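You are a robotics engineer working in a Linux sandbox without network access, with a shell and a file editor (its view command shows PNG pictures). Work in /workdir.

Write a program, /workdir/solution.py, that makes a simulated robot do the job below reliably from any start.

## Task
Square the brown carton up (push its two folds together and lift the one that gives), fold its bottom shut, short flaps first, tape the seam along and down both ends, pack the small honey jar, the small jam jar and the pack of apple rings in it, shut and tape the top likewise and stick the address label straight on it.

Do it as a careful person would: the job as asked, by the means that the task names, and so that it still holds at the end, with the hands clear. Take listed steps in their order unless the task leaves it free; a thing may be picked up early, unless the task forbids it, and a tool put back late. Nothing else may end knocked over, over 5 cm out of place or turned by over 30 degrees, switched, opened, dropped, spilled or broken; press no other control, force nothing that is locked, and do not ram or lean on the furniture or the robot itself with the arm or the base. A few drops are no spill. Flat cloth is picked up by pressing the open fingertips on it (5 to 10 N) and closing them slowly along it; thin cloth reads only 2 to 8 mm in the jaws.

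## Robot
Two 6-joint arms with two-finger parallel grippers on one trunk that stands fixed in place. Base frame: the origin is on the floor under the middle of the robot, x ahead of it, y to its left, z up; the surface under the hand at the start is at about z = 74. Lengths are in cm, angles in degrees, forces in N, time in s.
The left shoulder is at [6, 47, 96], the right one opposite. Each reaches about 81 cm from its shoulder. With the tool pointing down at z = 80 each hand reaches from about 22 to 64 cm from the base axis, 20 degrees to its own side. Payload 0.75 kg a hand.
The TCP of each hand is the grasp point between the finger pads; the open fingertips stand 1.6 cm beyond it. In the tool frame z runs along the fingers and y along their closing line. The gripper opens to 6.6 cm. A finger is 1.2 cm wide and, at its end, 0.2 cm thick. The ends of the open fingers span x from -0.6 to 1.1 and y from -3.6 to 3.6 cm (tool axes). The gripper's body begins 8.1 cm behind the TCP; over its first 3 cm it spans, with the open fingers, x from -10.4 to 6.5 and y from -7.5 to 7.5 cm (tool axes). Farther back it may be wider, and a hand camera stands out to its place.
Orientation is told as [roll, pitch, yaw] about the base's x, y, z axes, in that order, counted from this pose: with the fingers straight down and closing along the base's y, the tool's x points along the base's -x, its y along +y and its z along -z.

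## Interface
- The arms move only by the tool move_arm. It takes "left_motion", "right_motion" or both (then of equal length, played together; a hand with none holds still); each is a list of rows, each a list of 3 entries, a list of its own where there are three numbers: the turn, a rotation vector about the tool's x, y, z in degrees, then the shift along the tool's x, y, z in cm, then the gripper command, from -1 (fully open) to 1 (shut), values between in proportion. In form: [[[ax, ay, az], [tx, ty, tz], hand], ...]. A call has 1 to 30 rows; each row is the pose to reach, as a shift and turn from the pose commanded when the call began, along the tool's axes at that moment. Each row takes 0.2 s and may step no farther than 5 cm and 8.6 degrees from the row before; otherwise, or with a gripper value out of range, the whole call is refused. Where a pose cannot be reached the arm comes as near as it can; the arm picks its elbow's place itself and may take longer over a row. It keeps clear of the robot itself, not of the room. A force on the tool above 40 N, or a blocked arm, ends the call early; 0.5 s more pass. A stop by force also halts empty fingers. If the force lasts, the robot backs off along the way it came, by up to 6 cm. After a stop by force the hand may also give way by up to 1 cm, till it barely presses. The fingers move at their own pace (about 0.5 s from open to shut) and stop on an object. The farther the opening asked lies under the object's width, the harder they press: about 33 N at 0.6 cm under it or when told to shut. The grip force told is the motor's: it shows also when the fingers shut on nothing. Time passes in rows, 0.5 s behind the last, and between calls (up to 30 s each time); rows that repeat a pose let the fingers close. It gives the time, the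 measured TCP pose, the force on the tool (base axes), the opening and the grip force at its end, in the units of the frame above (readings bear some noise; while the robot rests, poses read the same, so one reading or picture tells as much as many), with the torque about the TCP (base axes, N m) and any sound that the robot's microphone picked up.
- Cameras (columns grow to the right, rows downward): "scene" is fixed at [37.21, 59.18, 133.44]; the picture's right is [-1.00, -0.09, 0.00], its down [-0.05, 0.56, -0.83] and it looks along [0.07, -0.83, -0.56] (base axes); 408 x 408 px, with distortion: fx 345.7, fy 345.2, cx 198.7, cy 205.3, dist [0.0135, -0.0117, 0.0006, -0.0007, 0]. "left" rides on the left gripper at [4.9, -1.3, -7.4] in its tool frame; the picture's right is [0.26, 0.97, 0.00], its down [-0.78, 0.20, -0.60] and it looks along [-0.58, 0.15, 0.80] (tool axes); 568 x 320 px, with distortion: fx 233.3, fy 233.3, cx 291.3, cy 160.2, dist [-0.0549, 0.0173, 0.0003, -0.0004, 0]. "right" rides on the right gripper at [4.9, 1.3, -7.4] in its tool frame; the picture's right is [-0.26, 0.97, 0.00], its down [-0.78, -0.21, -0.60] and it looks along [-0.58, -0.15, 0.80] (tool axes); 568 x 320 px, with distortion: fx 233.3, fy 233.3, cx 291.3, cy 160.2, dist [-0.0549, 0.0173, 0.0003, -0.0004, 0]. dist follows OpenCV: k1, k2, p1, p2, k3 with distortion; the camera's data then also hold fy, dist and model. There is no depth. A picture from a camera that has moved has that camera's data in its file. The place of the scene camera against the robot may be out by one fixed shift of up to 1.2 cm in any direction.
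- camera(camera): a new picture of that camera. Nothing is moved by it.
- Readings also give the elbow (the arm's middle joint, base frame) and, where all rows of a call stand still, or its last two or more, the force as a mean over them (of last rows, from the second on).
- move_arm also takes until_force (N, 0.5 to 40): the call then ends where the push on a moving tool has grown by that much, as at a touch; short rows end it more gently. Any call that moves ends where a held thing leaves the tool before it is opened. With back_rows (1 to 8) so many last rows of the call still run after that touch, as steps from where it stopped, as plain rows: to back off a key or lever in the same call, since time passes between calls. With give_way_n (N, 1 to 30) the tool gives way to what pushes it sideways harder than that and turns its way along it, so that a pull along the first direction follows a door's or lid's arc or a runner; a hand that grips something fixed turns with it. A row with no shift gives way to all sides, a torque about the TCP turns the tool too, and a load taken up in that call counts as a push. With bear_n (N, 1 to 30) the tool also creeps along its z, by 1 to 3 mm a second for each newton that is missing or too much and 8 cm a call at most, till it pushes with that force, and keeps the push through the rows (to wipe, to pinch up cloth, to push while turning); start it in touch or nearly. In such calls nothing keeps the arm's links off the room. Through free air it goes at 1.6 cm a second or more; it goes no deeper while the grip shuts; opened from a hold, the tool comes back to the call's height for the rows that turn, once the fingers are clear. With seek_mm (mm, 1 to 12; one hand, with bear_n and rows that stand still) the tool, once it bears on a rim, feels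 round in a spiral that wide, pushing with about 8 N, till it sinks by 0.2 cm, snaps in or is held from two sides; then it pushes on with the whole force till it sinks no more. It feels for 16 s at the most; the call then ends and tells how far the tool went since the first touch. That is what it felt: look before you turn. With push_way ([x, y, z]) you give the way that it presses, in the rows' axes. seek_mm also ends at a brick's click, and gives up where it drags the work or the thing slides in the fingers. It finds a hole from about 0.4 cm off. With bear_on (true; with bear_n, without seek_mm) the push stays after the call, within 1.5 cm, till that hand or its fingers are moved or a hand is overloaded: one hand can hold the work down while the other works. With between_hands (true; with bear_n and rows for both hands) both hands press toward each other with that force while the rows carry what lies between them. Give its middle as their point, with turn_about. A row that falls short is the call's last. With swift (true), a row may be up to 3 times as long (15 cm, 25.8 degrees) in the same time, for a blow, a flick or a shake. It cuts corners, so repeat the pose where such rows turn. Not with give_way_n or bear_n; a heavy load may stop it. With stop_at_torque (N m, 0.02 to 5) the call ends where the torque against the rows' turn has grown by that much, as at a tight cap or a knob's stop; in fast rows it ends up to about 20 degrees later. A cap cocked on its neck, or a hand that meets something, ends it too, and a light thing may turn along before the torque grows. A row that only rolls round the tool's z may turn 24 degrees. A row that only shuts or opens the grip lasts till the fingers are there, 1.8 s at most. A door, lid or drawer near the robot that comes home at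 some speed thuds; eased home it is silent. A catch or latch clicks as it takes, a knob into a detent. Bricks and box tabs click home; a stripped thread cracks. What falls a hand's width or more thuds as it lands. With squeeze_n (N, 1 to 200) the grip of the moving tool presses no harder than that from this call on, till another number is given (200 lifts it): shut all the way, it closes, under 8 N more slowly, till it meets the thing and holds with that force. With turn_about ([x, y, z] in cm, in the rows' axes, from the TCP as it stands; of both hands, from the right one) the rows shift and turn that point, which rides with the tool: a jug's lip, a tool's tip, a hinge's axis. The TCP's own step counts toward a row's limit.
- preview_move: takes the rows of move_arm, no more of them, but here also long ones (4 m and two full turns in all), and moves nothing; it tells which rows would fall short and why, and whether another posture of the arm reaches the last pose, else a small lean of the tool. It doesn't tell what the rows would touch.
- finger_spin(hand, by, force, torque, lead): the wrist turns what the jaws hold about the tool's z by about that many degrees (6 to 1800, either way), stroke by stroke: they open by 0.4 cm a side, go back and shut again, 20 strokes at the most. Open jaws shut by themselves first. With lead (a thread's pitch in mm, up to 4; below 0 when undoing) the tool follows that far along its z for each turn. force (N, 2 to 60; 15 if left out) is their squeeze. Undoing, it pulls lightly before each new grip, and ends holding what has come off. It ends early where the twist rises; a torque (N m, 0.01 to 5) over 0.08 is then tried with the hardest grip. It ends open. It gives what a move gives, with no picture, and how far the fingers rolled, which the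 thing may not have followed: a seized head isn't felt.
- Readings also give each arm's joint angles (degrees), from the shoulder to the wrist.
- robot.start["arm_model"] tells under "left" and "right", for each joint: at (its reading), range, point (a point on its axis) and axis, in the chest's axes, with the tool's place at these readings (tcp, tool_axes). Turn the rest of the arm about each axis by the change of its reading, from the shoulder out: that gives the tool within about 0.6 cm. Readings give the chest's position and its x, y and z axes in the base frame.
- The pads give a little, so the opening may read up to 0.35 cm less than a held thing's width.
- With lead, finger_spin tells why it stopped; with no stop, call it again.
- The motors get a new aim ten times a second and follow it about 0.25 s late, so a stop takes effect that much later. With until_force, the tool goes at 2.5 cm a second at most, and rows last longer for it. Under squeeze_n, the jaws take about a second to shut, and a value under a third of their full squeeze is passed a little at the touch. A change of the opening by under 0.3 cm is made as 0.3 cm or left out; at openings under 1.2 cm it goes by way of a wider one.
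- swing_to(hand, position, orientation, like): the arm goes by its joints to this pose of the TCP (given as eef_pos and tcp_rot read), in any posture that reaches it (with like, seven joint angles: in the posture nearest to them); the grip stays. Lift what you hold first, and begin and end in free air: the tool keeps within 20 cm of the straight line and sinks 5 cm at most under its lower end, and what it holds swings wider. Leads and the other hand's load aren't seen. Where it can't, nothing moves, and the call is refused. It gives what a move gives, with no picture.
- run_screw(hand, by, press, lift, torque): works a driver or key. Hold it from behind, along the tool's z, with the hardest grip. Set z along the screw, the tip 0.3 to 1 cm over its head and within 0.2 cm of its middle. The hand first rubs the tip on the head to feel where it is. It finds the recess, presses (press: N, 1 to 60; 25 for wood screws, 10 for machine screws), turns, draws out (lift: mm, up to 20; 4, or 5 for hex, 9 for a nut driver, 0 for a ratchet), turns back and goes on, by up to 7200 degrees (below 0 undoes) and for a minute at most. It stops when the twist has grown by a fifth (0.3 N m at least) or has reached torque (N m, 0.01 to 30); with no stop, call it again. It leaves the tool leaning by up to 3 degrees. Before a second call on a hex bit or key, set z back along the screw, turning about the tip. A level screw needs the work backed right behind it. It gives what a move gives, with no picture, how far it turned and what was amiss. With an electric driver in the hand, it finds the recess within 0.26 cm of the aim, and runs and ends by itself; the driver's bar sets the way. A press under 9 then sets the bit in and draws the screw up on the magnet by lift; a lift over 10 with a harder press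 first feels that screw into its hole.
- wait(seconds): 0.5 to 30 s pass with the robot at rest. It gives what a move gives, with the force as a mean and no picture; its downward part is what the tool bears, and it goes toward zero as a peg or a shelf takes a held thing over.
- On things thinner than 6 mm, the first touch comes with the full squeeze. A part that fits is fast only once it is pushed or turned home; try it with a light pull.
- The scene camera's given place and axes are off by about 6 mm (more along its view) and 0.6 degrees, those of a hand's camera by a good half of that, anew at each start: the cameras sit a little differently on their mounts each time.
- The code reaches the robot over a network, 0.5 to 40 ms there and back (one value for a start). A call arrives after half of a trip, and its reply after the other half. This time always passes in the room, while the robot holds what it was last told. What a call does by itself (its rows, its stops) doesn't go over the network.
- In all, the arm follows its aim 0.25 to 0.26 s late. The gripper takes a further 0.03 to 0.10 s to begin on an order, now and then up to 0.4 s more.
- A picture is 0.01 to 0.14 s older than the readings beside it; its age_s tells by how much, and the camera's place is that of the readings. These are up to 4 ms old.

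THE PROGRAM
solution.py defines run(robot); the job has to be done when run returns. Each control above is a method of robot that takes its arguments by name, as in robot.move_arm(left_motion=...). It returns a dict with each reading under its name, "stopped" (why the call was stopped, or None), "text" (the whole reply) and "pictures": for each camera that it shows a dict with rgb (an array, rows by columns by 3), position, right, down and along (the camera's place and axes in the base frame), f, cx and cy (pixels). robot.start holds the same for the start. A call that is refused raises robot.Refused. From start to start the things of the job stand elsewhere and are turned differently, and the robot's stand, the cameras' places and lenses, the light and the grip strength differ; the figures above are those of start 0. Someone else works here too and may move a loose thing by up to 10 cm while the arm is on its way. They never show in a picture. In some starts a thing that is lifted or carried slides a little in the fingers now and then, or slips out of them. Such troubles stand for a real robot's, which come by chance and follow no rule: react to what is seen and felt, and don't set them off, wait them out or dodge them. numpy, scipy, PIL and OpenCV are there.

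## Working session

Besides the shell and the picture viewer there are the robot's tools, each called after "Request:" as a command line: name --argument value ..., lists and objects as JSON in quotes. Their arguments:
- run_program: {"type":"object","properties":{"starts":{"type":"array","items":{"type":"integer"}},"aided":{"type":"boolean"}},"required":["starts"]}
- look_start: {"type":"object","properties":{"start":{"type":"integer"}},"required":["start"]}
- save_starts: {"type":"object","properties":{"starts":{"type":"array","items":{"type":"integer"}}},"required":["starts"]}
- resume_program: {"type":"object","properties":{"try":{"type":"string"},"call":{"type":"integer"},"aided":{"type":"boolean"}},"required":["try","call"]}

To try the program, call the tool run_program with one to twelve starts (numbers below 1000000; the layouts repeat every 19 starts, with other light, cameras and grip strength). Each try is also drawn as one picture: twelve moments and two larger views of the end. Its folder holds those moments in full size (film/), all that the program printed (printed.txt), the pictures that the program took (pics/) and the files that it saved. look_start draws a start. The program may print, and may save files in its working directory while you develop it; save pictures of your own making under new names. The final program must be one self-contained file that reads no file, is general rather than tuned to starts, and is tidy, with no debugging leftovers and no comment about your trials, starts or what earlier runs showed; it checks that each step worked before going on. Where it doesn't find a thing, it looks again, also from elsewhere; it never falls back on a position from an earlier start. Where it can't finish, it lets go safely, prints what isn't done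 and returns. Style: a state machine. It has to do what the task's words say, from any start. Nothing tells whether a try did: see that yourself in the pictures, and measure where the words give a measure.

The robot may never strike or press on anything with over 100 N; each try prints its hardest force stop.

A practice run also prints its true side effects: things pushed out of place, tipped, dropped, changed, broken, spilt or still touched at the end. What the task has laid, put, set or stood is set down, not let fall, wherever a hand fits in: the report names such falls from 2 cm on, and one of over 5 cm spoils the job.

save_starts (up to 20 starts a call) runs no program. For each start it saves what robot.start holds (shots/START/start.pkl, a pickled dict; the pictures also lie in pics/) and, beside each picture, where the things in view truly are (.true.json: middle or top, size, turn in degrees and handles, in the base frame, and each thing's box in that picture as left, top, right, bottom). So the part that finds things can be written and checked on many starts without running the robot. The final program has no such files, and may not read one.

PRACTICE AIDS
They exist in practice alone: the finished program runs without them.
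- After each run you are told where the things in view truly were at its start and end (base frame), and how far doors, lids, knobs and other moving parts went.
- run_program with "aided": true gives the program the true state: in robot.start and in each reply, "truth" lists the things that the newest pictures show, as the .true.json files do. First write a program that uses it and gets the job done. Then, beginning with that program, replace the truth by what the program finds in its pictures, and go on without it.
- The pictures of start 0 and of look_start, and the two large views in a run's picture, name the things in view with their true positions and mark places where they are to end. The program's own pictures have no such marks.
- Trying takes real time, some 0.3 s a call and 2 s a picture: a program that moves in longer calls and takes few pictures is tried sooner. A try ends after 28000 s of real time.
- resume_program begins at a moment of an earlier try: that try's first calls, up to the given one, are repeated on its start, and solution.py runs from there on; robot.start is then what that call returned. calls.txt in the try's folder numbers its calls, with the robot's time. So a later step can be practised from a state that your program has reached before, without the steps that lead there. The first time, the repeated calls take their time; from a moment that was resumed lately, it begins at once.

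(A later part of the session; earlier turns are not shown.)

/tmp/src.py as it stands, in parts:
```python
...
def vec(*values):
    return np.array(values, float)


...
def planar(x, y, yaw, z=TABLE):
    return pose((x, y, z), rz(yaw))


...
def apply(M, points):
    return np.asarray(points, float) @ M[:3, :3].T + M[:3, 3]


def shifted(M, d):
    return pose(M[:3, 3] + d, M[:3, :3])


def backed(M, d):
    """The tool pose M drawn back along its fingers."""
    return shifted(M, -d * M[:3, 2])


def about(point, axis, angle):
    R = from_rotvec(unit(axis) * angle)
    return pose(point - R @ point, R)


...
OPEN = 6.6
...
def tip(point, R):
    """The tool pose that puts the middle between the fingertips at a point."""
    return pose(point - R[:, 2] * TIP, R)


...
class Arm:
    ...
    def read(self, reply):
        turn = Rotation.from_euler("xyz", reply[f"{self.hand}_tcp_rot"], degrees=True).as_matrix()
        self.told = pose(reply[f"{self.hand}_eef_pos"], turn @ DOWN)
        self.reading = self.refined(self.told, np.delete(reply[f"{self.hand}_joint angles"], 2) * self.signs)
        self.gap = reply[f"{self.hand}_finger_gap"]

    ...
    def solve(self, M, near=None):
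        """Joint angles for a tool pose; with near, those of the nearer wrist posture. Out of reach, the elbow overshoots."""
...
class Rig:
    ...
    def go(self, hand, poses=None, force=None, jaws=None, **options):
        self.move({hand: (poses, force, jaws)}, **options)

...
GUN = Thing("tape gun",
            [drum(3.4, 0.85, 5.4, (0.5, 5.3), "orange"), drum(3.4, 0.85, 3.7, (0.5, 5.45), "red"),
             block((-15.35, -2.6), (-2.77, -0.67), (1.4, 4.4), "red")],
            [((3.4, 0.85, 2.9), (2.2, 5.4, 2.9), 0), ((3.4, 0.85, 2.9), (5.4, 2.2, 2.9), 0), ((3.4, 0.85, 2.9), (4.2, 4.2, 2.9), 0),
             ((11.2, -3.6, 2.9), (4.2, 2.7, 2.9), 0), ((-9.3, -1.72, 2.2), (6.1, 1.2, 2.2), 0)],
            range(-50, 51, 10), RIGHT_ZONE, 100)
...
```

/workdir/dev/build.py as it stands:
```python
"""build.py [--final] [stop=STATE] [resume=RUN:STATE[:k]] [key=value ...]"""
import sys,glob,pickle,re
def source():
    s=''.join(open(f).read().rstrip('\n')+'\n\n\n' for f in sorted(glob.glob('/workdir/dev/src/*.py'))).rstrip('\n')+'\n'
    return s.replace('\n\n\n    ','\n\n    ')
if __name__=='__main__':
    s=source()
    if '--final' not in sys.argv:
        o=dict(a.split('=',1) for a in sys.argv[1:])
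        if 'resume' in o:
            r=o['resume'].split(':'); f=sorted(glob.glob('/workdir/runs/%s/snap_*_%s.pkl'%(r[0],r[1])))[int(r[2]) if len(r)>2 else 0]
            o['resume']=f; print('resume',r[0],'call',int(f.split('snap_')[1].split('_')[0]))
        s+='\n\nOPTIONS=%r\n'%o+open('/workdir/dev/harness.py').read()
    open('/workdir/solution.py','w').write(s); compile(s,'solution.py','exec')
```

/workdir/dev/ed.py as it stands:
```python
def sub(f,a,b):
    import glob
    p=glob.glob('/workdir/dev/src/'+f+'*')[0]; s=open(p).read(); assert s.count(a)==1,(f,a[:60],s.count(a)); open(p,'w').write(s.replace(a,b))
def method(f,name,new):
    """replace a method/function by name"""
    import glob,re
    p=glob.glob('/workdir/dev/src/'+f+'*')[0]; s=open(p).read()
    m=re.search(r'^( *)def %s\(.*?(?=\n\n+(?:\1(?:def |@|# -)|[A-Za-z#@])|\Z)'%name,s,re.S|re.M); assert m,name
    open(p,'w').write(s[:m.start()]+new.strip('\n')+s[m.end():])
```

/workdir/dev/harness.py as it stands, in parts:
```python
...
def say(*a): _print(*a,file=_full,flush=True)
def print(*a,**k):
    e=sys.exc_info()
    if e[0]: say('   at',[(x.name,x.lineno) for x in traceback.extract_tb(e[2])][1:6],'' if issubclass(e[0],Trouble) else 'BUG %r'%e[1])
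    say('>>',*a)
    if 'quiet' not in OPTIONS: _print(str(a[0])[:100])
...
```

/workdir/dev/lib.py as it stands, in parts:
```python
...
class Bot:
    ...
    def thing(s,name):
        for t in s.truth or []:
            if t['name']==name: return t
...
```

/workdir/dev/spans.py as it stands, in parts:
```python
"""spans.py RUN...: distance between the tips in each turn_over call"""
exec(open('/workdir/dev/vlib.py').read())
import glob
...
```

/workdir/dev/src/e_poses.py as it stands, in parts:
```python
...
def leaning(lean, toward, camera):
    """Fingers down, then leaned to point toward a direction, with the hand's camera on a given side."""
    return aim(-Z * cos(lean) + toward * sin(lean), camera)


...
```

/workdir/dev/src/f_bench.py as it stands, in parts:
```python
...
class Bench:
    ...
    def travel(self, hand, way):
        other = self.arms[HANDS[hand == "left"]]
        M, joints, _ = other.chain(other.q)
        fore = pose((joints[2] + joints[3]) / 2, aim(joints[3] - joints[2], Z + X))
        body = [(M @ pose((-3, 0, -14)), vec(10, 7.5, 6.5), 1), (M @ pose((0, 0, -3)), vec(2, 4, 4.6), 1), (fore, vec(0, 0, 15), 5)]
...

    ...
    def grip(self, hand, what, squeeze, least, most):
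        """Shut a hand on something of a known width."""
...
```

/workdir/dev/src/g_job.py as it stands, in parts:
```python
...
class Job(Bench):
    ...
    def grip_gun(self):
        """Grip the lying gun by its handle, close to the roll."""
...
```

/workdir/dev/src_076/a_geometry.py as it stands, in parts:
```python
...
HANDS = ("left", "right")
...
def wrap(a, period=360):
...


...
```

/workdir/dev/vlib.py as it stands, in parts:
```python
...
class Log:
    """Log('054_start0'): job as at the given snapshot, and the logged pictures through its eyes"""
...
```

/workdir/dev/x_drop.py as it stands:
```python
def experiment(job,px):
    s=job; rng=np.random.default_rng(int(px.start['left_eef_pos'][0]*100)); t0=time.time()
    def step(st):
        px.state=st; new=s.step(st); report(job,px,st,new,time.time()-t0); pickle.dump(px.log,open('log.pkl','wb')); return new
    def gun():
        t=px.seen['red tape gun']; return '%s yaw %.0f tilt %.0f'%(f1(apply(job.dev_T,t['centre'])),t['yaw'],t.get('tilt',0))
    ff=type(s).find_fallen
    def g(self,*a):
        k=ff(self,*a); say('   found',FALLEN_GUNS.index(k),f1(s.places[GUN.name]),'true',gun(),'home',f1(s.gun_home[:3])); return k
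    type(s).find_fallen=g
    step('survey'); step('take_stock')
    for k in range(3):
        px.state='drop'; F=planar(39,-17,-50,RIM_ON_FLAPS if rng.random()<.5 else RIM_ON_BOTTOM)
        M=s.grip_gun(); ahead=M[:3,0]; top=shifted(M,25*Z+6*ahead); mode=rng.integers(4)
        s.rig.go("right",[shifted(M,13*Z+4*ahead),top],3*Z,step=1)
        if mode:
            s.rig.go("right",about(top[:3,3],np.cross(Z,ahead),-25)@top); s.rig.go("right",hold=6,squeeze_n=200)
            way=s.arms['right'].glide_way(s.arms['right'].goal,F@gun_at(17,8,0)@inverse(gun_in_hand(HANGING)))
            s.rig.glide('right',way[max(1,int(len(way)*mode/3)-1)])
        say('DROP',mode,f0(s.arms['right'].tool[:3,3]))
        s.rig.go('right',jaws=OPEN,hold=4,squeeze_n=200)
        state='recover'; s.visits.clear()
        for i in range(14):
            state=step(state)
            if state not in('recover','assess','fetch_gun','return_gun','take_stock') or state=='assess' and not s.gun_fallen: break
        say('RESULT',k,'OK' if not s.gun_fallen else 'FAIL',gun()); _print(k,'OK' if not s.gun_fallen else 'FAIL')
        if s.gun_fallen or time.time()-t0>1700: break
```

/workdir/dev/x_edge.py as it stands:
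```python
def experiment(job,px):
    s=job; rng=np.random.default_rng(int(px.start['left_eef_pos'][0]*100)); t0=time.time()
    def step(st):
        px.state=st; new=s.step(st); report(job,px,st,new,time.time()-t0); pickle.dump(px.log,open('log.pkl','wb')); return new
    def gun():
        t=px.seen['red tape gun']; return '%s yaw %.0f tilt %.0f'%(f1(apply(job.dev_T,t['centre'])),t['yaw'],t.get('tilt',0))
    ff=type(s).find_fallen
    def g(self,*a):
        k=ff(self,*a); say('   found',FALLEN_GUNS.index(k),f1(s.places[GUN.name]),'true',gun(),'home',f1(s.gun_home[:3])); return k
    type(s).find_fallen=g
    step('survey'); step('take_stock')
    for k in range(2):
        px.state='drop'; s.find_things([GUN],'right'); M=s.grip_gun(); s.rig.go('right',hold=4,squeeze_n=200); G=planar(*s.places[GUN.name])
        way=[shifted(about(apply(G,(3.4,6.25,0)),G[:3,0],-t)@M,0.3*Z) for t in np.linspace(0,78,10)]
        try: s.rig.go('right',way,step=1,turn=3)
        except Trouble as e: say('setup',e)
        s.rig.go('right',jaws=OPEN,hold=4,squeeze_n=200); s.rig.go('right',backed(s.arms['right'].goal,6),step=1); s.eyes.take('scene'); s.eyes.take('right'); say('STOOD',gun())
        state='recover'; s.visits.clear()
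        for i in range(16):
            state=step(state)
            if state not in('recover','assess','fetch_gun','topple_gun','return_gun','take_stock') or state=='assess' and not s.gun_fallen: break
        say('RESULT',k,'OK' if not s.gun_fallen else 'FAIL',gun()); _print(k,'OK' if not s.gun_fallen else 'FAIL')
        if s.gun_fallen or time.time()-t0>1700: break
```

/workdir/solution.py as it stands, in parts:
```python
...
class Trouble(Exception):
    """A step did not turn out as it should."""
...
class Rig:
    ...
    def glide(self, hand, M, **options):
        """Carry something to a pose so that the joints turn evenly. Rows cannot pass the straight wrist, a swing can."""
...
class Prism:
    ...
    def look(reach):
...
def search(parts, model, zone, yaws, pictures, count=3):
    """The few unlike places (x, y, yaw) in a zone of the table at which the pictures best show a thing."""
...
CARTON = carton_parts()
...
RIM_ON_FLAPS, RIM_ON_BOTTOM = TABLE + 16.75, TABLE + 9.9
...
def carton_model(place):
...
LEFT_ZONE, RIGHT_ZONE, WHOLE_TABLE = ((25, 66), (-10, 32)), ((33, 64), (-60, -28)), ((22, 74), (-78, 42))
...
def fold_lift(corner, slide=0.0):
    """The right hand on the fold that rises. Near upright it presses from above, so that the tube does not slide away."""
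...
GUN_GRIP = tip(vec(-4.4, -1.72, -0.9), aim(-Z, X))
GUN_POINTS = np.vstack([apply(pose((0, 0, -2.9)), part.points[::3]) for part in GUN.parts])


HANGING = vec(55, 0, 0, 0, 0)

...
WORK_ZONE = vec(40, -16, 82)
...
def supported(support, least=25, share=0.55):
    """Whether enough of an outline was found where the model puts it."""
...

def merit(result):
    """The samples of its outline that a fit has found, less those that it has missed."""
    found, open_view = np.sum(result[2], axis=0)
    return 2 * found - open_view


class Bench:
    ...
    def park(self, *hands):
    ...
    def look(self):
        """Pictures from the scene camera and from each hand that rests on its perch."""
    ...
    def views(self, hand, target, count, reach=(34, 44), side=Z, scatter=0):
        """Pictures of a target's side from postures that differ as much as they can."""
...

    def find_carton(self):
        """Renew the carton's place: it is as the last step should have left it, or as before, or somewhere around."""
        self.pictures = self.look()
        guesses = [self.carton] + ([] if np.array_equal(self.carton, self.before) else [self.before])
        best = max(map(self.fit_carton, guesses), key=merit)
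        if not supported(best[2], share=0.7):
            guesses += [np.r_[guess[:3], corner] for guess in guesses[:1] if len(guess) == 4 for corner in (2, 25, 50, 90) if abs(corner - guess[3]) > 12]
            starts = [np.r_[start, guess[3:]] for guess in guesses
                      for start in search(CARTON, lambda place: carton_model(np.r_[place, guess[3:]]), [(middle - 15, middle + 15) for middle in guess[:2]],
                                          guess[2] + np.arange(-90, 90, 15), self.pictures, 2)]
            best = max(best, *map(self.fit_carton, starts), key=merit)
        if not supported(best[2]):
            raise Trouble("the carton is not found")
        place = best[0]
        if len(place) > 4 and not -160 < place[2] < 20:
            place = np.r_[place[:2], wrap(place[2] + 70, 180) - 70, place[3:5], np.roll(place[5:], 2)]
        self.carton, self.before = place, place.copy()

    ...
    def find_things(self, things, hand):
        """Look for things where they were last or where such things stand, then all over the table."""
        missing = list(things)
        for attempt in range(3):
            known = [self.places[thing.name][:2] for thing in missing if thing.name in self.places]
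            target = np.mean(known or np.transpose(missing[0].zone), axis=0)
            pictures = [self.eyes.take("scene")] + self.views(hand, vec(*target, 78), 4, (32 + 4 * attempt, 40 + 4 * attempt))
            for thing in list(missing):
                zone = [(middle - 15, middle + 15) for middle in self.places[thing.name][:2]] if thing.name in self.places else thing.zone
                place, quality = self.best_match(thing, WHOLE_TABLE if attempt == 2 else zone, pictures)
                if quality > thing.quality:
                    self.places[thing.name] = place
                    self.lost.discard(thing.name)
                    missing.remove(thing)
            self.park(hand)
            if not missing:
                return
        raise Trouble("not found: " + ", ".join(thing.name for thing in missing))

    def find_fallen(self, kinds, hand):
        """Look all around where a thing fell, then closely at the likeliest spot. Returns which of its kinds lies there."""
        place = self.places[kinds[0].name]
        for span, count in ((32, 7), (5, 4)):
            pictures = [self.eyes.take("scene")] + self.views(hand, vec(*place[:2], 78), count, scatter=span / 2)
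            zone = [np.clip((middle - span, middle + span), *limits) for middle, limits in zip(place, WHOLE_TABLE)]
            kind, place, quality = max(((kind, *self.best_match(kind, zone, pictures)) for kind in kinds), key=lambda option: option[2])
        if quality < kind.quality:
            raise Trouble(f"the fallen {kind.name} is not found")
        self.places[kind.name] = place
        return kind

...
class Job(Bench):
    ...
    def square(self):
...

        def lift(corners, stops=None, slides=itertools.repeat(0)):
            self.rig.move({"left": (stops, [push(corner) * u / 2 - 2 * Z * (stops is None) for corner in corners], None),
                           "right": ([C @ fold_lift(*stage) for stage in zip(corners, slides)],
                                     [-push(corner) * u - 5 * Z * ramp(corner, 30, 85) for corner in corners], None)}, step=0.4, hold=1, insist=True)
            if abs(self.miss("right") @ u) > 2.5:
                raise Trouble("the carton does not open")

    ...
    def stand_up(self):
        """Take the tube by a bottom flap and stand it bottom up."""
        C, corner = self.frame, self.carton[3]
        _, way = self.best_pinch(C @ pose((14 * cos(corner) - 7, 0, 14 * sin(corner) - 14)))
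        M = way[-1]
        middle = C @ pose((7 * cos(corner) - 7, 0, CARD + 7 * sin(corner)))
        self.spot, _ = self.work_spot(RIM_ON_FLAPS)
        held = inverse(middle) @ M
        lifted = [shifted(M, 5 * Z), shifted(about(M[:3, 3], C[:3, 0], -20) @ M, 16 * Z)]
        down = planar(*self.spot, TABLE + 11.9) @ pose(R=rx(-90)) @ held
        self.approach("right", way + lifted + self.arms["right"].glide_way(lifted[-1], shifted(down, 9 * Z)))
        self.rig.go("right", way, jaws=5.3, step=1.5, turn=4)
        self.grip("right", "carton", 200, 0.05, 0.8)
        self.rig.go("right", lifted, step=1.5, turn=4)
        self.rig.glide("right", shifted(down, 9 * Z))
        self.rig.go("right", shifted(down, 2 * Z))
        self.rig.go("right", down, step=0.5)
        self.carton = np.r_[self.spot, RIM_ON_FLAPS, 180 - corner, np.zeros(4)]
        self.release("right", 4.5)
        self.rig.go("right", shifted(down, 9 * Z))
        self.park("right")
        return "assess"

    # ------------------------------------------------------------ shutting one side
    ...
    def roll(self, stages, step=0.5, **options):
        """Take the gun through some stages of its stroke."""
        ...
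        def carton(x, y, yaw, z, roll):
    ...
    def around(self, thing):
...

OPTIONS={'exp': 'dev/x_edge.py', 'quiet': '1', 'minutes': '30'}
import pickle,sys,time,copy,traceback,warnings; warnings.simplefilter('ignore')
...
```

```bash
cd /workdir; for s in 211 210 204; do echo == $s; cat runs/081_start$s/full.txt | grep -v "^   at" | cut -c1-150 | tail -n +3; done
```

```text
== 211
setup the right hand does not reach [ 39. -57.  83.]
STOOD (44.7 -60.6 76.9) yaw 21 tilt 0
142 3m recover>return_gun
149 3m return_gun>assess
RESULT 0 OK (44.7 -60.6 76.9) yaw 21 tilt 0
setup the right hand does not reach [ 39. -58.  83.]
STOOD (44.7 -60.6 76.9) yaw 22 tilt 0
183 4m recover>return_gun
190 4m return_gun>assess
RESULT 1 OK (44.7 -60.6 76.9) yaw 22 tilt 0
== 210
setup the right hand does not reach [ 40. -44.  82.]
STOOD (44.3 -45.6 76.9) yaw 5 tilt 0
144 3m recover>return_gun
150 3m return_gun>assess
RESULT 0 OK (44.3 -45.6 76.9) yaw 5 tilt 0
setup the right hand does not reach [ 40. -44.  82.]
STOOD (44.4 -45.5 76.9) yaw 6 tilt 0
181 4m recover>return_gun
187 4m return_gun>assess
RESULT 1 OK (44.4 -45.5 76.9) yaw 6 tilt 0
== 204
setup the right hand does not reach [ 40. -45.  83.]
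STOOD (44.9 -46.3 76.9) yaw 18 tilt 0
147 3m recover>return_gun
153 3m return_gun>assess
RESULT 0 OK (44.9 -46.3 76.9) yaw 18 tilt 0
setup the right hand does not reach [ 40. -45.  83.]
STOOD (44.8 -46.3 76.9) yaw 18 tilt 0
184 4m recover>return_gun
190 4m return_gun>assess
RESULT 1 OK (44.8 -46.3 76.9) yaw 18 tilt 0
```

```bash
cd /workdir && cat > /tmp/t.py <<'EOF'
exec(open('/workdir/dev/vlib.py').read())
for run in ('081_start211','081_start210'):
    lg=Log(run.replace('081','076'),'assess'); job=lg.job; a=job.arms['right']; G=planar(*job.places[GUN.name]); print(job.places[GUN.name])
    for cam in (X,-X):
      for lean in (0,25):
        M=G@tip(vec(-5.5,-1.72,2.0),leaning(lean,X,cam)); way=[about(apply(G,(3.4,6.25,0)),G[:3,0],-t)@M for t in np.linspace(0,78,4)]
        print(cam,lean,[a.solve(N).round().astype(int).tolist() for N in way])
EOF
python3 /tmp/t.py
```

```text
[ 57.53 -47.28  82.32  73.52]
[1. 0. 0.] 0 [[-6, 50, 68, 0, 62, 91], [-6, 31, 103, -2, 21, 93], [-5, 24, 128, -176, 24, -92], [-5, 38, 141, -177, 76, -90]]
[1. 0. 0.] 25 [[-16, 53, 66, 27, 68, 70], [-18, 35, 99, 53, 38, 33], [-21, 29, 122, 114, 39, -40], [-25, 39, 134, 136, 74, -80]]
[-1. -0. -0.] 0 [[-6, 50, 68, 0, 62, -89], [-6, 31, 103, -2, 21, -87], [-5, 24, 128, -176, 24, 88], [-5, 38, 141, -177, 76, 90]]
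[-1. -0. -0.] 25 [[-16, 53, 66, 27, 68, -110], [-18, 35, 99, 53, 38, -147], [-21, 29, 122, 114, 39, 140], [-25, 39, 134, 136, 74, 100]]
[ 44.51 -45.95   2.99  73.93]
[1. 0. 0.] 0 [[-1, 20, 124, -1, 35, 176], [18, 20, 122, -34, 51, -141], [33, 31, 112, -45, 75, -122], [42, 48, 99, -51, 100, -116]]
[1. 0. 0.] 25 [[-3, 15, 144, 150, 4, 25], [21, 13, 142, -79, 32, -96], [39, 24, 132, -70, 62, -99], [49, 42, 118, -67, 87, -104]]
[-1. -0. -0.] 0 [[-1, 20, 124, -1, 35, -4], [18, 20, 122, -34, 51, 39], [33, 31, 112, -45, 75, 58], [42, 48, 99, -51, 100, 64]]
[-1. -0. -0.] 25 [[-3, 15, 144, 150, 4, -155], [21, 13, 142, -79, 32, 84], [39, 24, 132, -70, 62, 81], [49, 42, 118, -67, 87, 76]]
```

```bash
cd /workdir && python3 - <<'EOF'
s=open('dev/x_edge.py').read()
s=s.replace("M=s.grip_gun(); s.rig.go('right',hold=4,squeeze_n=200); G=planar(*s.places[GUN.name])\n","G=planar(*s.places[GUN.name]); M=G@tip(vec(-5.5,-1.72,2.0),leaning(0,X,-X))\n")
s=s.replace("        try: s.rig.go('right',way","        s.travel('right',[backed(M,10)]+way); s.rig.go('right',[backed(M,6),M],jaws=4.6,step=1.5); s.grip('right',GUN.name,200,1.7,2.9)\n        try: s.rig.go('right',way")
s=s.replace("say('STOOD',gun())","say('STOOD',gun()); s.rig.go('right',shifted(s.arms['right'].goal,12*Z)); s.rig.go('right',jaws=0,hold=4)")
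open('dev/x_edge.py','w').write(s)
s=open('dev/x_drop.py').read()
s=s.replace("s.rig.go('right',jaws=OPEN,hold=4,squeeze_n=200)\n","s.rig.go('right',jaws=OPEN,hold=4,squeeze_n=200); s.rig.go('right',jaws=0,hold=4)\n").replace("'fetch_gun','return_gun'","'fetch_gun','topple_gun','return_gun'")
open('dev/x_drop.py','w').write(s)
EOF
python3 dev/build.py exp=dev/x_edge.py quiet=1 minutes=30
```

```text
(no output)
```

Request:
run_program --starts '[210,204]' --aided true

```text
start 210: the program ran to its end; ended at 738 s after 462 calls; force stops 0; side effects: none; picture: runs/082_start210/film.png
truly, at the start (base frame, cm): brown carton middle [49.2, -13.9, 74.2], turned -112.0 degrees; small honey jar middle [34.6, 4.4, 78.2], turned -168.0 degrees; brown carton inside top [45.3, -12.3, 81.3], turned -112.0 degrees; small jam jar middle [33.1, 11.5, 78.2], turned -168.0 degrees; pack of apple rings middle [31.5, 18.7, 78.3], turned -168.0 degrees; address label middle [53.9, 9.0, 81.5], turned -63.0 degrees; brown carton front bottom flap middle [41.5, -10.7, 74.2], turned to 0.0 degrees (shut 90.0, open 0.0); brown carton back bottom flap middle [36.2, -23.7, 75.1], turned to 0.0 degrees (shut 90.0, open 0.0); brown carton left bottom flap middle [43.0, -8.1, 74.8], turned to 0.0 degrees (shut 90.0, open 0.0); brown carton back wall middle [43.9, -26.8, 75.1], turned to 178.0 degrees (shut 90.0, open 0.0); brown carton left wall middle [50.4, -11.1, 74.8], turned to 2.0 degrees (shut 90.0, open 0.0); farm goods board middle [33.1, 11.5, 74.4], turned -168.0 degrees; brown carton left top flap middle [57.8, -14.1, 74.8], turned to 0.0 degrees (shut 90.0, open 0.0); brown carton front top flap middle [57.0, -17.1, 74.2], turned to 0.0 degrees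 (shut 90.0, open 0.0); brown carton back top flap middle [51.7, -30.0, 75.1], turned to 0.0 degrees (shut 90.0, open 0.0); label feeder middle [57.0, 10.6, 77.7], turned -63.0 degrees
truly, at the end (base frame, cm): brown carton middle [48.9, -13.5, 74.2], turned -110.0 degrees; small honey jar middle [34.6, 4.4, 78.2], turned -168.0 degrees; brown carton inside top [44.9, -12.1, 81.3], turned -110.0 degrees; small jam jar middle [33.1, 11.5, 78.2], turned -168.0 degrees; pack of apple rings middle [31.5, 18.7, 78.3], turned -168.0 degrees; address label middle [53.9, 9.0, 81.5], turned -63.0 degrees; red tape gun middle [44.6, -46.5, 76.9], turned 2.0 degrees; brown carton right top flap middle [50.6, -32.2, 74.4], turned to -0.0 degrees (shut 90.0, open 0.0); brown carton back wall middle [44.1, -26.7, 75.1], turned to 178.0 degrees (shut 90.0, open 0.0); brown carton back top flap middle [52.0, -29.5, 75.0], turned to 0.4 degrees (shut 90.0, open 0.0); brown carton back bottom flap middle [36.2, -23.8, 75.1], turned to 0.0 degrees (shut 90.0, open 0.0); brown carton front top flap middle [56.8, -16.4, 74.2], turned to 0.0 degrees (shut 90.0, open 0.0); brown carton front bottom flap middle [41.0, -10.7, 74.2], turned to 0.0 degrees (shut 90.0, open 0.0); brown carton left wall middle [49.9, -10.7, 74.8], turned to 2.0 degrees (shut 90.0, open 0.0); brown carton left top flap middle [57.4, -13.4, 74.8], turned to 0.0 degrees (shut 90.0, open 0.0); farm goods board middle [33.1, 11.5, 74.4], turned -168.0 degrees
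truly, parts that move: brown carton front bottom flap turns from 90 (shut) to 0 (open) degrees: 0 at the start, 0 to 0 on the way, 0 at the end; brown carton back bottom flap turns from 90 (shut) to 0 (open) degrees: 0 at the start, 0 to 0 on the way, 0 at the end; brown carton left bottom flap turns from 90 (shut) to 0 (open) degrees: 0 at the start, 0 to 0 on the way, 0 at the end; brown carton back wall turns from 90 (shut) to 0 (open) degrees: 178 at the start, 178 to 178 on the way, 178 at the end; brown carton left wall turns from 90 (shut) to 0 (open) degrees: 2 at the start, 2 to 2 on the way, 2 at the end; brown carton left top flap turns from 90 (shut) to 0 (open) degrees: 0 at the start, 0 to 0 on the way, 0 at the end; brown carton front top flap turns from 90 (shut) to 0 (open) degrees: 0 at the start, 0 to 0 on the way, 0 at the end; brown carton back top flap turns from 90 (shut) to 0 (open) degrees: 0 at the start, 0 to 0.5 on the way, 0.4 at the end
0 OK
1 OK

start 204: the program ran to its end; ended at 868 s after 535 calls; force stops 0; side effects: none; picture: runs/082_start204/film.png
truly, at the start (base frame, cm): small honey jar middle [43.7, 7.9, 78.2], turned -118.0 degrees; brown carton inside top [47.7, -9.1, 81.3], turned -116.0 degrees; small jam jar middle [37.3, 11.4, 78.2], turned -118.0 degrees; pack of apple rings middle [30.8, 14.9, 78.3], turned -118.0 degrees; address label middle [54.2, 8.3, 81.5], turned -81.0 degrees; brown carton back bottom flap middle [37.8, -19.8, 75.1], turned to 0.0 degrees (shut 90.0, open 0.0); brown carton right bottom flap middle [36.9, -22.7, 74.4], turned to -0.0 degrees (shut 90.0, open 0.0); brown carton front bottom flap middle [44.0, -7.3, 74.2], turned to 0.0 degrees (shut 90.0,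 open 0.0); farm goods board middle [37.3, 11.4, 74.4], turned -118.0 degrees; brown carton left bottom flap middle [45.7, -4.7, 74.8], turned to 0.0 degrees (shut 90.0, open 0.0); brown carton back wall middle [45.4, -23.5, 75.1], turned to 178.0 degrees (shut 90.0, open 0.0); brown carton right wall middle [44.0, -26.2, 74.4], turned to 2.0 degrees (shut 90.0, open 0.0); brown carton left wall middle [52.8, -8.2, 74.8], turned to 2.0 degrees (shut 90.0, open 0.0); brown carton back top flap middle [52.9, -27.2, 75.1], turned to 0.0 degrees (shut 90.0, open 0.0); brown carton right top flap middle [51.2, -29.7, 74.4], turned to -0.0 degrees (shut 90.0, open 0.0); brown carton front top flap middle [59.1, -14.6, 74.2], turned to 0.0 degrees (shut 90.0, open 0.0)
truly, at the end (base frame, cm): brown carton middle [51.6, -9.8, 74.2], turned -114.0 degrees; small honey jar middle [43.7, 7.9, 78.2], turned -118.0 degrees; brown carton inside top [47.7, -8.0, 81.4], turned -114.0 degrees; small jam jar middle [37.3, 11.4, 78.2], turned -118.0 degrees; pack of apple rings middle [30.8, 14.9, 78.3], turned -118.0 degrees; address label middle [54.2, 8.3, 81.5], turned -81.0 degrees; farm goods board middle [37.3, 11.4, 74.4], turned -118.0 degrees; label feeder middle [57.7, 8.9, 77.7], turned -81.0 degrees; brown carton left bottom flap middle [45.5, -3.8, 74.8], turned to 0.0 degrees (shut 90.0, open 0.0); brown carton front bottom flap middle [43.9, -6.4, 74.2], turned to -0.0 degrees (shut 90.0, open 0.0); brown carton left wall middle [52.8, -7.0, 74.8], turned to 2.0 degrees (shut 90.0, open 0.0); red tape gun middle [44.8, -46.4, 76.9], turned 18.0 degrees; brown carton left top flap middle [60.1, -10.2, 74.8], turned to 0.0 degrees (shut 90.0, open 0.0); brown carton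 front top flap middle [59.2, -13.2, 74.2], turned to 0.0 degrees (shut 90.0, open 0.0); brown carton back bottom flap middle [38.2, -19.1, 75.1], turned to 0.0 degrees (shut 90.0, open 0.0)
truly, parts that move: brown carton back bottom flap turns from 90 (shut) to 0 (open) degrees: 0 at the start, 0 to 0 on the way, 0 at the end; brown carton right bottom flap turns from 90 (shut) to 0 (open) degrees: -0 at the start, -0 to 0.1 on the way, 0.1 at the end; brown carton front bottom flap turns from 90 (shut) to 0 (open) degrees: 0 at the start, 0 to 0 on the way, -0 at the end; brown carton left bottom flap turns from 90 (shut) to 0 (open) degrees: 0 at the start, 0 to 0 on the way, 0 at the end; brown carton back wall turns from 90 (shut) to 0 (open) degrees: 178 at the start, 178 to 178 on the way, 178 at the end; brown carton right wall turns from 90 (shut) to 0 (open) degrees: 2 at the start, 2 to 2 on the way, 2 at the end; brown carton left wall turns from 90 (shut) to 0 (open) degrees: 2 at the start, 2 to 2 on the way, 2 at the end; brown carton back top flap turns from 90 (shut) to 0 (open) degrees: 0 at the start, 0 to 0.4 on the way, 0.4 at the end
0 OK
1 OK
```

```bash
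cd /workdir; for s in 210 204; do echo == $s; cat runs/082_start$s/full.txt | grep -v "^   at" | cut -c1-150 | tail -n +3; done
```

```text
== 210
     moved 139 red tape gun (44 -46 77) (40 -48 77) -27.0 0
STOOD (40.1 -47.6 76.9) yaw -27 tilt 0
147 4m recover>assess
152 4m assess>fetch_gun true(46.4 -19.7 -110.4 2.0)
   found 0 (40.4 -47.8 -25.9 73.9) true (40.1 -47.6 76.9) yaw -27 tilt 0 home (44.5 -46.0 3.0)
203 6m fetch_gun>return_gun
210 6m return_gun>assess
     moved 211 red tape gun (40 -48 77) (44 -46 77) 2.0 0
215 6m assess>fetch_gun true(46.4 -19.7 -110.4 2.0)
   found 0 (44.8 -46.1 3.7 74.0) true (44.6 -46.0 76.9) yaw 2 tilt 0 home (44.5 -46.0 3.0)
260 8m fetch_gun>assess
RESULT 0 OK (44.6 -46.0 76.9) yaw 2 tilt 0
     moved 283 red tape gun (44 -46 77) (40 -48 77) -22.0 0
STOOD (39.9 -48.0 76.9) yaw -22 tilt 0
291 9m recover>assess
296 9m assess>fetch_gun true(46.3 -19.6 -109.4 2.0)
   found 0 (40.2 -48.2 -20.9 73.9) true (39.9 -48.0 76.9) yaw -22 tilt 0 home (44.5 -46.0 3.0)
  !! 348 fetch_gun:1899 row 13 (right hand): the held thing left the tool; the commanded pose is now the measured one
>> fetch_gun: stopped in row 13 (right hand): the held thing left the tool; the commanded pose is now the measured one
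348 11m fetch_gun>recover
351 11m recover>assess
     moved 352 red tape gun (40 -48 77) (38 -52 77) -13.0 0
356 11m assess>fetch_gun true(46.3 -19.6 -109.4 2.0)
   found 0 (37.9 -51.8 -12.3 74.0) true (37.7 -51.7 76.9) yaw -13 tilt 0 home (44.5 -46.0 3.0)
405 13m fetch_gun>return_gun
412 13m return_gun>assess
     moved 413 red tape gun (38 -52 77) (45 -46 77) 2.0 0
417 13m assess>fetch_gun true(46.3 -19.6 -109.4 2.0)
   found 0 (44.9 -46.0 3.5 73.9) true (44.7 -46.0 76.9) yaw 2 tilt 0 home (44.5 -46.0 3.0)
462 15m fetch_gun>assess
RESULT 1 OK (44.7 -46.0 76.9) yaw 2 tilt 0
== 204
     moved 142 red tape gun (45 -46 77) (39 -37 80) -5.0 90
STOOD (39.3 -36.7 80.2) yaw -5 tilt 90
150 4m recover>assess
     moved 151 red tape gun (39 -37 80) (37 -34 79) -24.0 90
155 4m assess>fetch_gun true(48.8 -16.4 -114.0 2.0)
   found 2 (37.2 -34.7 -23.9 73.5) true (36.9 -34.6 78.9) yaw -24 tilt 90 home (45.0 -46.2 18.5)
200 6m fetch_gun>topple_gun
207 6m topple_gun>assess
     moved 208 red tape gun (37 -34 79) (31 -45 77) -48.0 0
212 6m assess>fetch_gun true(48.8 -16.4 -114.0 2.0)
   found 0 (31.1 -45.1 -48.1 74.1) true (31.0 -45.0 76.9) yaw -48 tilt 0 home (45.0 -46.2 18.5)
264 8m fetch_gun>return_gun
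271 8m return_gun>assess
     moved 272 red tape gun (31 -45 77) (45 -46 77) 18.0 0
276 8m assess>fetch_gun true(48.8 -16.4 -114.0 2.0)
   found 0 (45.0 -46.3 18.8 74.2) true (44.9 -46.4 76.9) yaw 18 tilt 0 home (45.0 -46.2 18.5)
326 10m fetch_gun>assess
RESULT 0 OK (44.9 -46.4 76.9) yaw 18 tilt 0
     moved 351 red tape gun (45 -46 77) (40 -37 80) -1.0 90
STOOD (40.4 -36.9 80.2) yaw -1 tilt 90
359 11m recover>assess
     moved 360 red tape gun (40 -37 80) (33 -38 78) 0.0 90
364 11m assess>fetch_gun true(48.8 -16.3 -113.9 2.0)
   found 2 (33.3 -38.0 0.8 73.3) true (33.0 -37.9 78.2) yaw 0 tilt 90 home (45.0 -46.2 18.5)
407 13m fetch_gun>topple_gun
414 13m topple_gun>assess
     moved 415 red tape gun (33 -38 78) (32 -49 77) -35.0 0
419 13m assess>fetch_gun true(48.8 -16.3 -113.9 2.0)
   found 0 (32.2 -48.8 -34.2 74.1) true (32.1 -48.8 76.9) yaw -35 tilt 0 home (45.0 -46.2 18.5)
472 16m fetch_gun>return_gun
479 16m return_gun>assess
     moved 480 red tape gun (32 -49 77) (45 -46 77) 18.0 0
484 16m assess>fetch_gun true(48.8 -16.3 -113.9 2.0)
   found 0 (45.2 -46.4 18.8 74.2) true (45.0 -46.5 76.9) yaw 18 tilt 0 home (45.0 -46.2 18.5)
535 18m fetch_gun>assess
RESULT 1 OK (45.0 -46.5 76.9) yaw 18 tilt 0
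```

```bash
cd /workdir; python3 - <<'EOF'
exec(open('/workdir/dev/ed.py').read())
method('f','find_carton','''
    def match_carton(self):
        """The best fit of the carton: it is as the last step should have left it, or as before, or somewhere around."""
        guesses = [self.carton] + ([] if np.array_equal(self.carton, self.before) else [self.before])
        best = max(map(self.fit_carton, guesses), key=merit)
        if supported(best[2], share=0.7):
            return best
        if self.lying:
            guesses += [np.r_[self.carton[:3], corner] for corner in (2, 25, 50, 90) if abs(corner - self.carton[3]) > 12]
        starts = [np.r_[start, guess[3:]] for guess in guesses
                  for start in search(CARTON, lambda place: carton_model(np.r_[place, guess[3:]]), around(guess, 15),
                                      guess[2] + np.arange(-90, 90, 15), self.pictures, 2)]
        return max(best, *map(self.fit_carton, starts), key=merit)

    def find_carton(self):
        """Renew the carton's place. If it does not show, and the hands are idle, they look for it from other sides."""
        self.pictures = self.look()
        place, _, support = self.match_carton()
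        if not supported(support) and all(map(self.perched, HANDS)):
            self.pictures = []
            for hand in HANDS:
                self.pictures += self.views(hand, vec(*self.carton[:2], 82), 2)
                self.park(hand)
            place, _, support = self.match_carton()
        if not supported(support):
            raise Trouble("the carton is not found")
        if len(place) > 4 and not -160 < place[2] < 20:
            place = np.r_[place[:2], wrap(place[2] + 70, 180) - 70, place[3:5], np.roll(place[5:], 2)]
        self.carton, self.before = place, place.copy()
''')
sub('f','''def merit(result):''','''def zone_round(place, span):
    return [(middle - span, middle + span) for middle in place[:2]]


def merit(result):''')
sub('f','around(guess, 15)','zone_round(guess, 15)')
sub('f','zone = [(middle - 15, middle + 15) for middle in self.places[thing.name][:2]] if','zone = zone_round(self.places[thing.name], 15) if')
sub('f','zone = [np.clip((middle - span, middle + span), *limits) for middle, limits in zip(place, WHOLE_TABLE)]','zone = [np.clip(ends, *limits) for ends, limits in zip(zone_round(place, span), WHOLE_TABLE)]')
sub('g','''        pictures = self.look()
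        place = next(''','''        pictures = self.look()
        if self.visits["survey"] > 1:
            pictures = self.views("right", WORK_ZONE, 3, scatter=10)
        place = next(''')
sub('g','''        self.rig.go("right", lifted, step=1.5, turn=4)
        self.rig.glide("right", shifted(down, 9 * Z))
        self.rig.go("right", shifted(down, 2 * Z))
        self.rig.go("right", down, step=0.5)
        self.carton = np.r_[self.spot, RIM_ON_FLAPS, 180 - corner, np.zeros(4)]
''','''        self.carton = np.r_[self.spot, RIM_ON_FLAPS, 180 - corner, np.zeros(4)]
        self.rig.go("right", lifted, step=1.5, turn=4)
        self.rig.glide("right", shifted(down, 9 * Z))
        self.rig.go("right", shifted(down, 2 * Z))
        self.rig.go("right", down, step=0.5)
''')
sub('g','''        def lift(corners, stops=None, slides=itertools.repeat(0)):
''','''        def lift(corners, stops=None, slides=0):
''')
sub('g','''"right": ([C @ fold_lift(*stage) for stage in zip(corners, slides)],''','''"right": ([C @ fold_lift(*stage) for stage in np.broadcast(corners, slides)],''')
sub('e','''for part in GUN.parts])


HANGING''','''for part in GUN.parts])
HANGING''')
EOF
cat dev/src/a_geometry.py | head -60; python3 dev/build.py --final; awk '{print length}' solution.py | sort -n | awk '{a[int($1/10)*10]++} END{for(k in a) print k, a[k]}' | sort -n | tail -7; wc solution.py; python3 -m pyflakes solution.py 2>&1 | head
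```

```text
"""Square up a carton, tape its bottom, pack it, tape its top and label it.

Lengths are in cm, angles in degrees and forces in N; poses are 4x4 matrices in the base frame.
The carton's frame has u along the seam, w across it and z up.
"""
import collections
import contextlib
import functools
import itertools
import re

import cv2
import numpy as np
from scipy.optimize import least_squares
from scipy.spatial.transform import Rotation

X, Y, Z = np.eye(3)
TABLE = 74.0
TABLE_EDGE = 27.0  # the table begins at this x or nearer
HANDS = ("left", "right")


# ---------------------------------------------------------------- geometry

def vec(*values):
    return np.array(values, float)


def unit(v):
    return np.asarray(v, float) / np.linalg.norm(v)


def sin(a):
    return np.sin(np.radians(a))


def cos(a):
    return np.cos(np.radians(a))


def wrap(a, period=360):
    return (a + period / 2) % period - period / 2


def heading(v):
    return np.degrees(np.arctan2(v[1], v[0]))


def rx(a):
    c, s = cos(a), sin(a)
    return np.array([[1, 0, 0], [0, c, -s], [0, s, c]])


def ry(a):
    c, s = cos(a), sin(a)
    return np.array([[c, 0, s], [0, 1, 0], [-s, 0, c]])


def rz(a):
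    c, s = cos(a), sin(a)
100 124
110 55
120 65
130 32
140 14
150 9
160 2
  2170  13935 110980 solution.py
python3.13: No module named pyflakes
```

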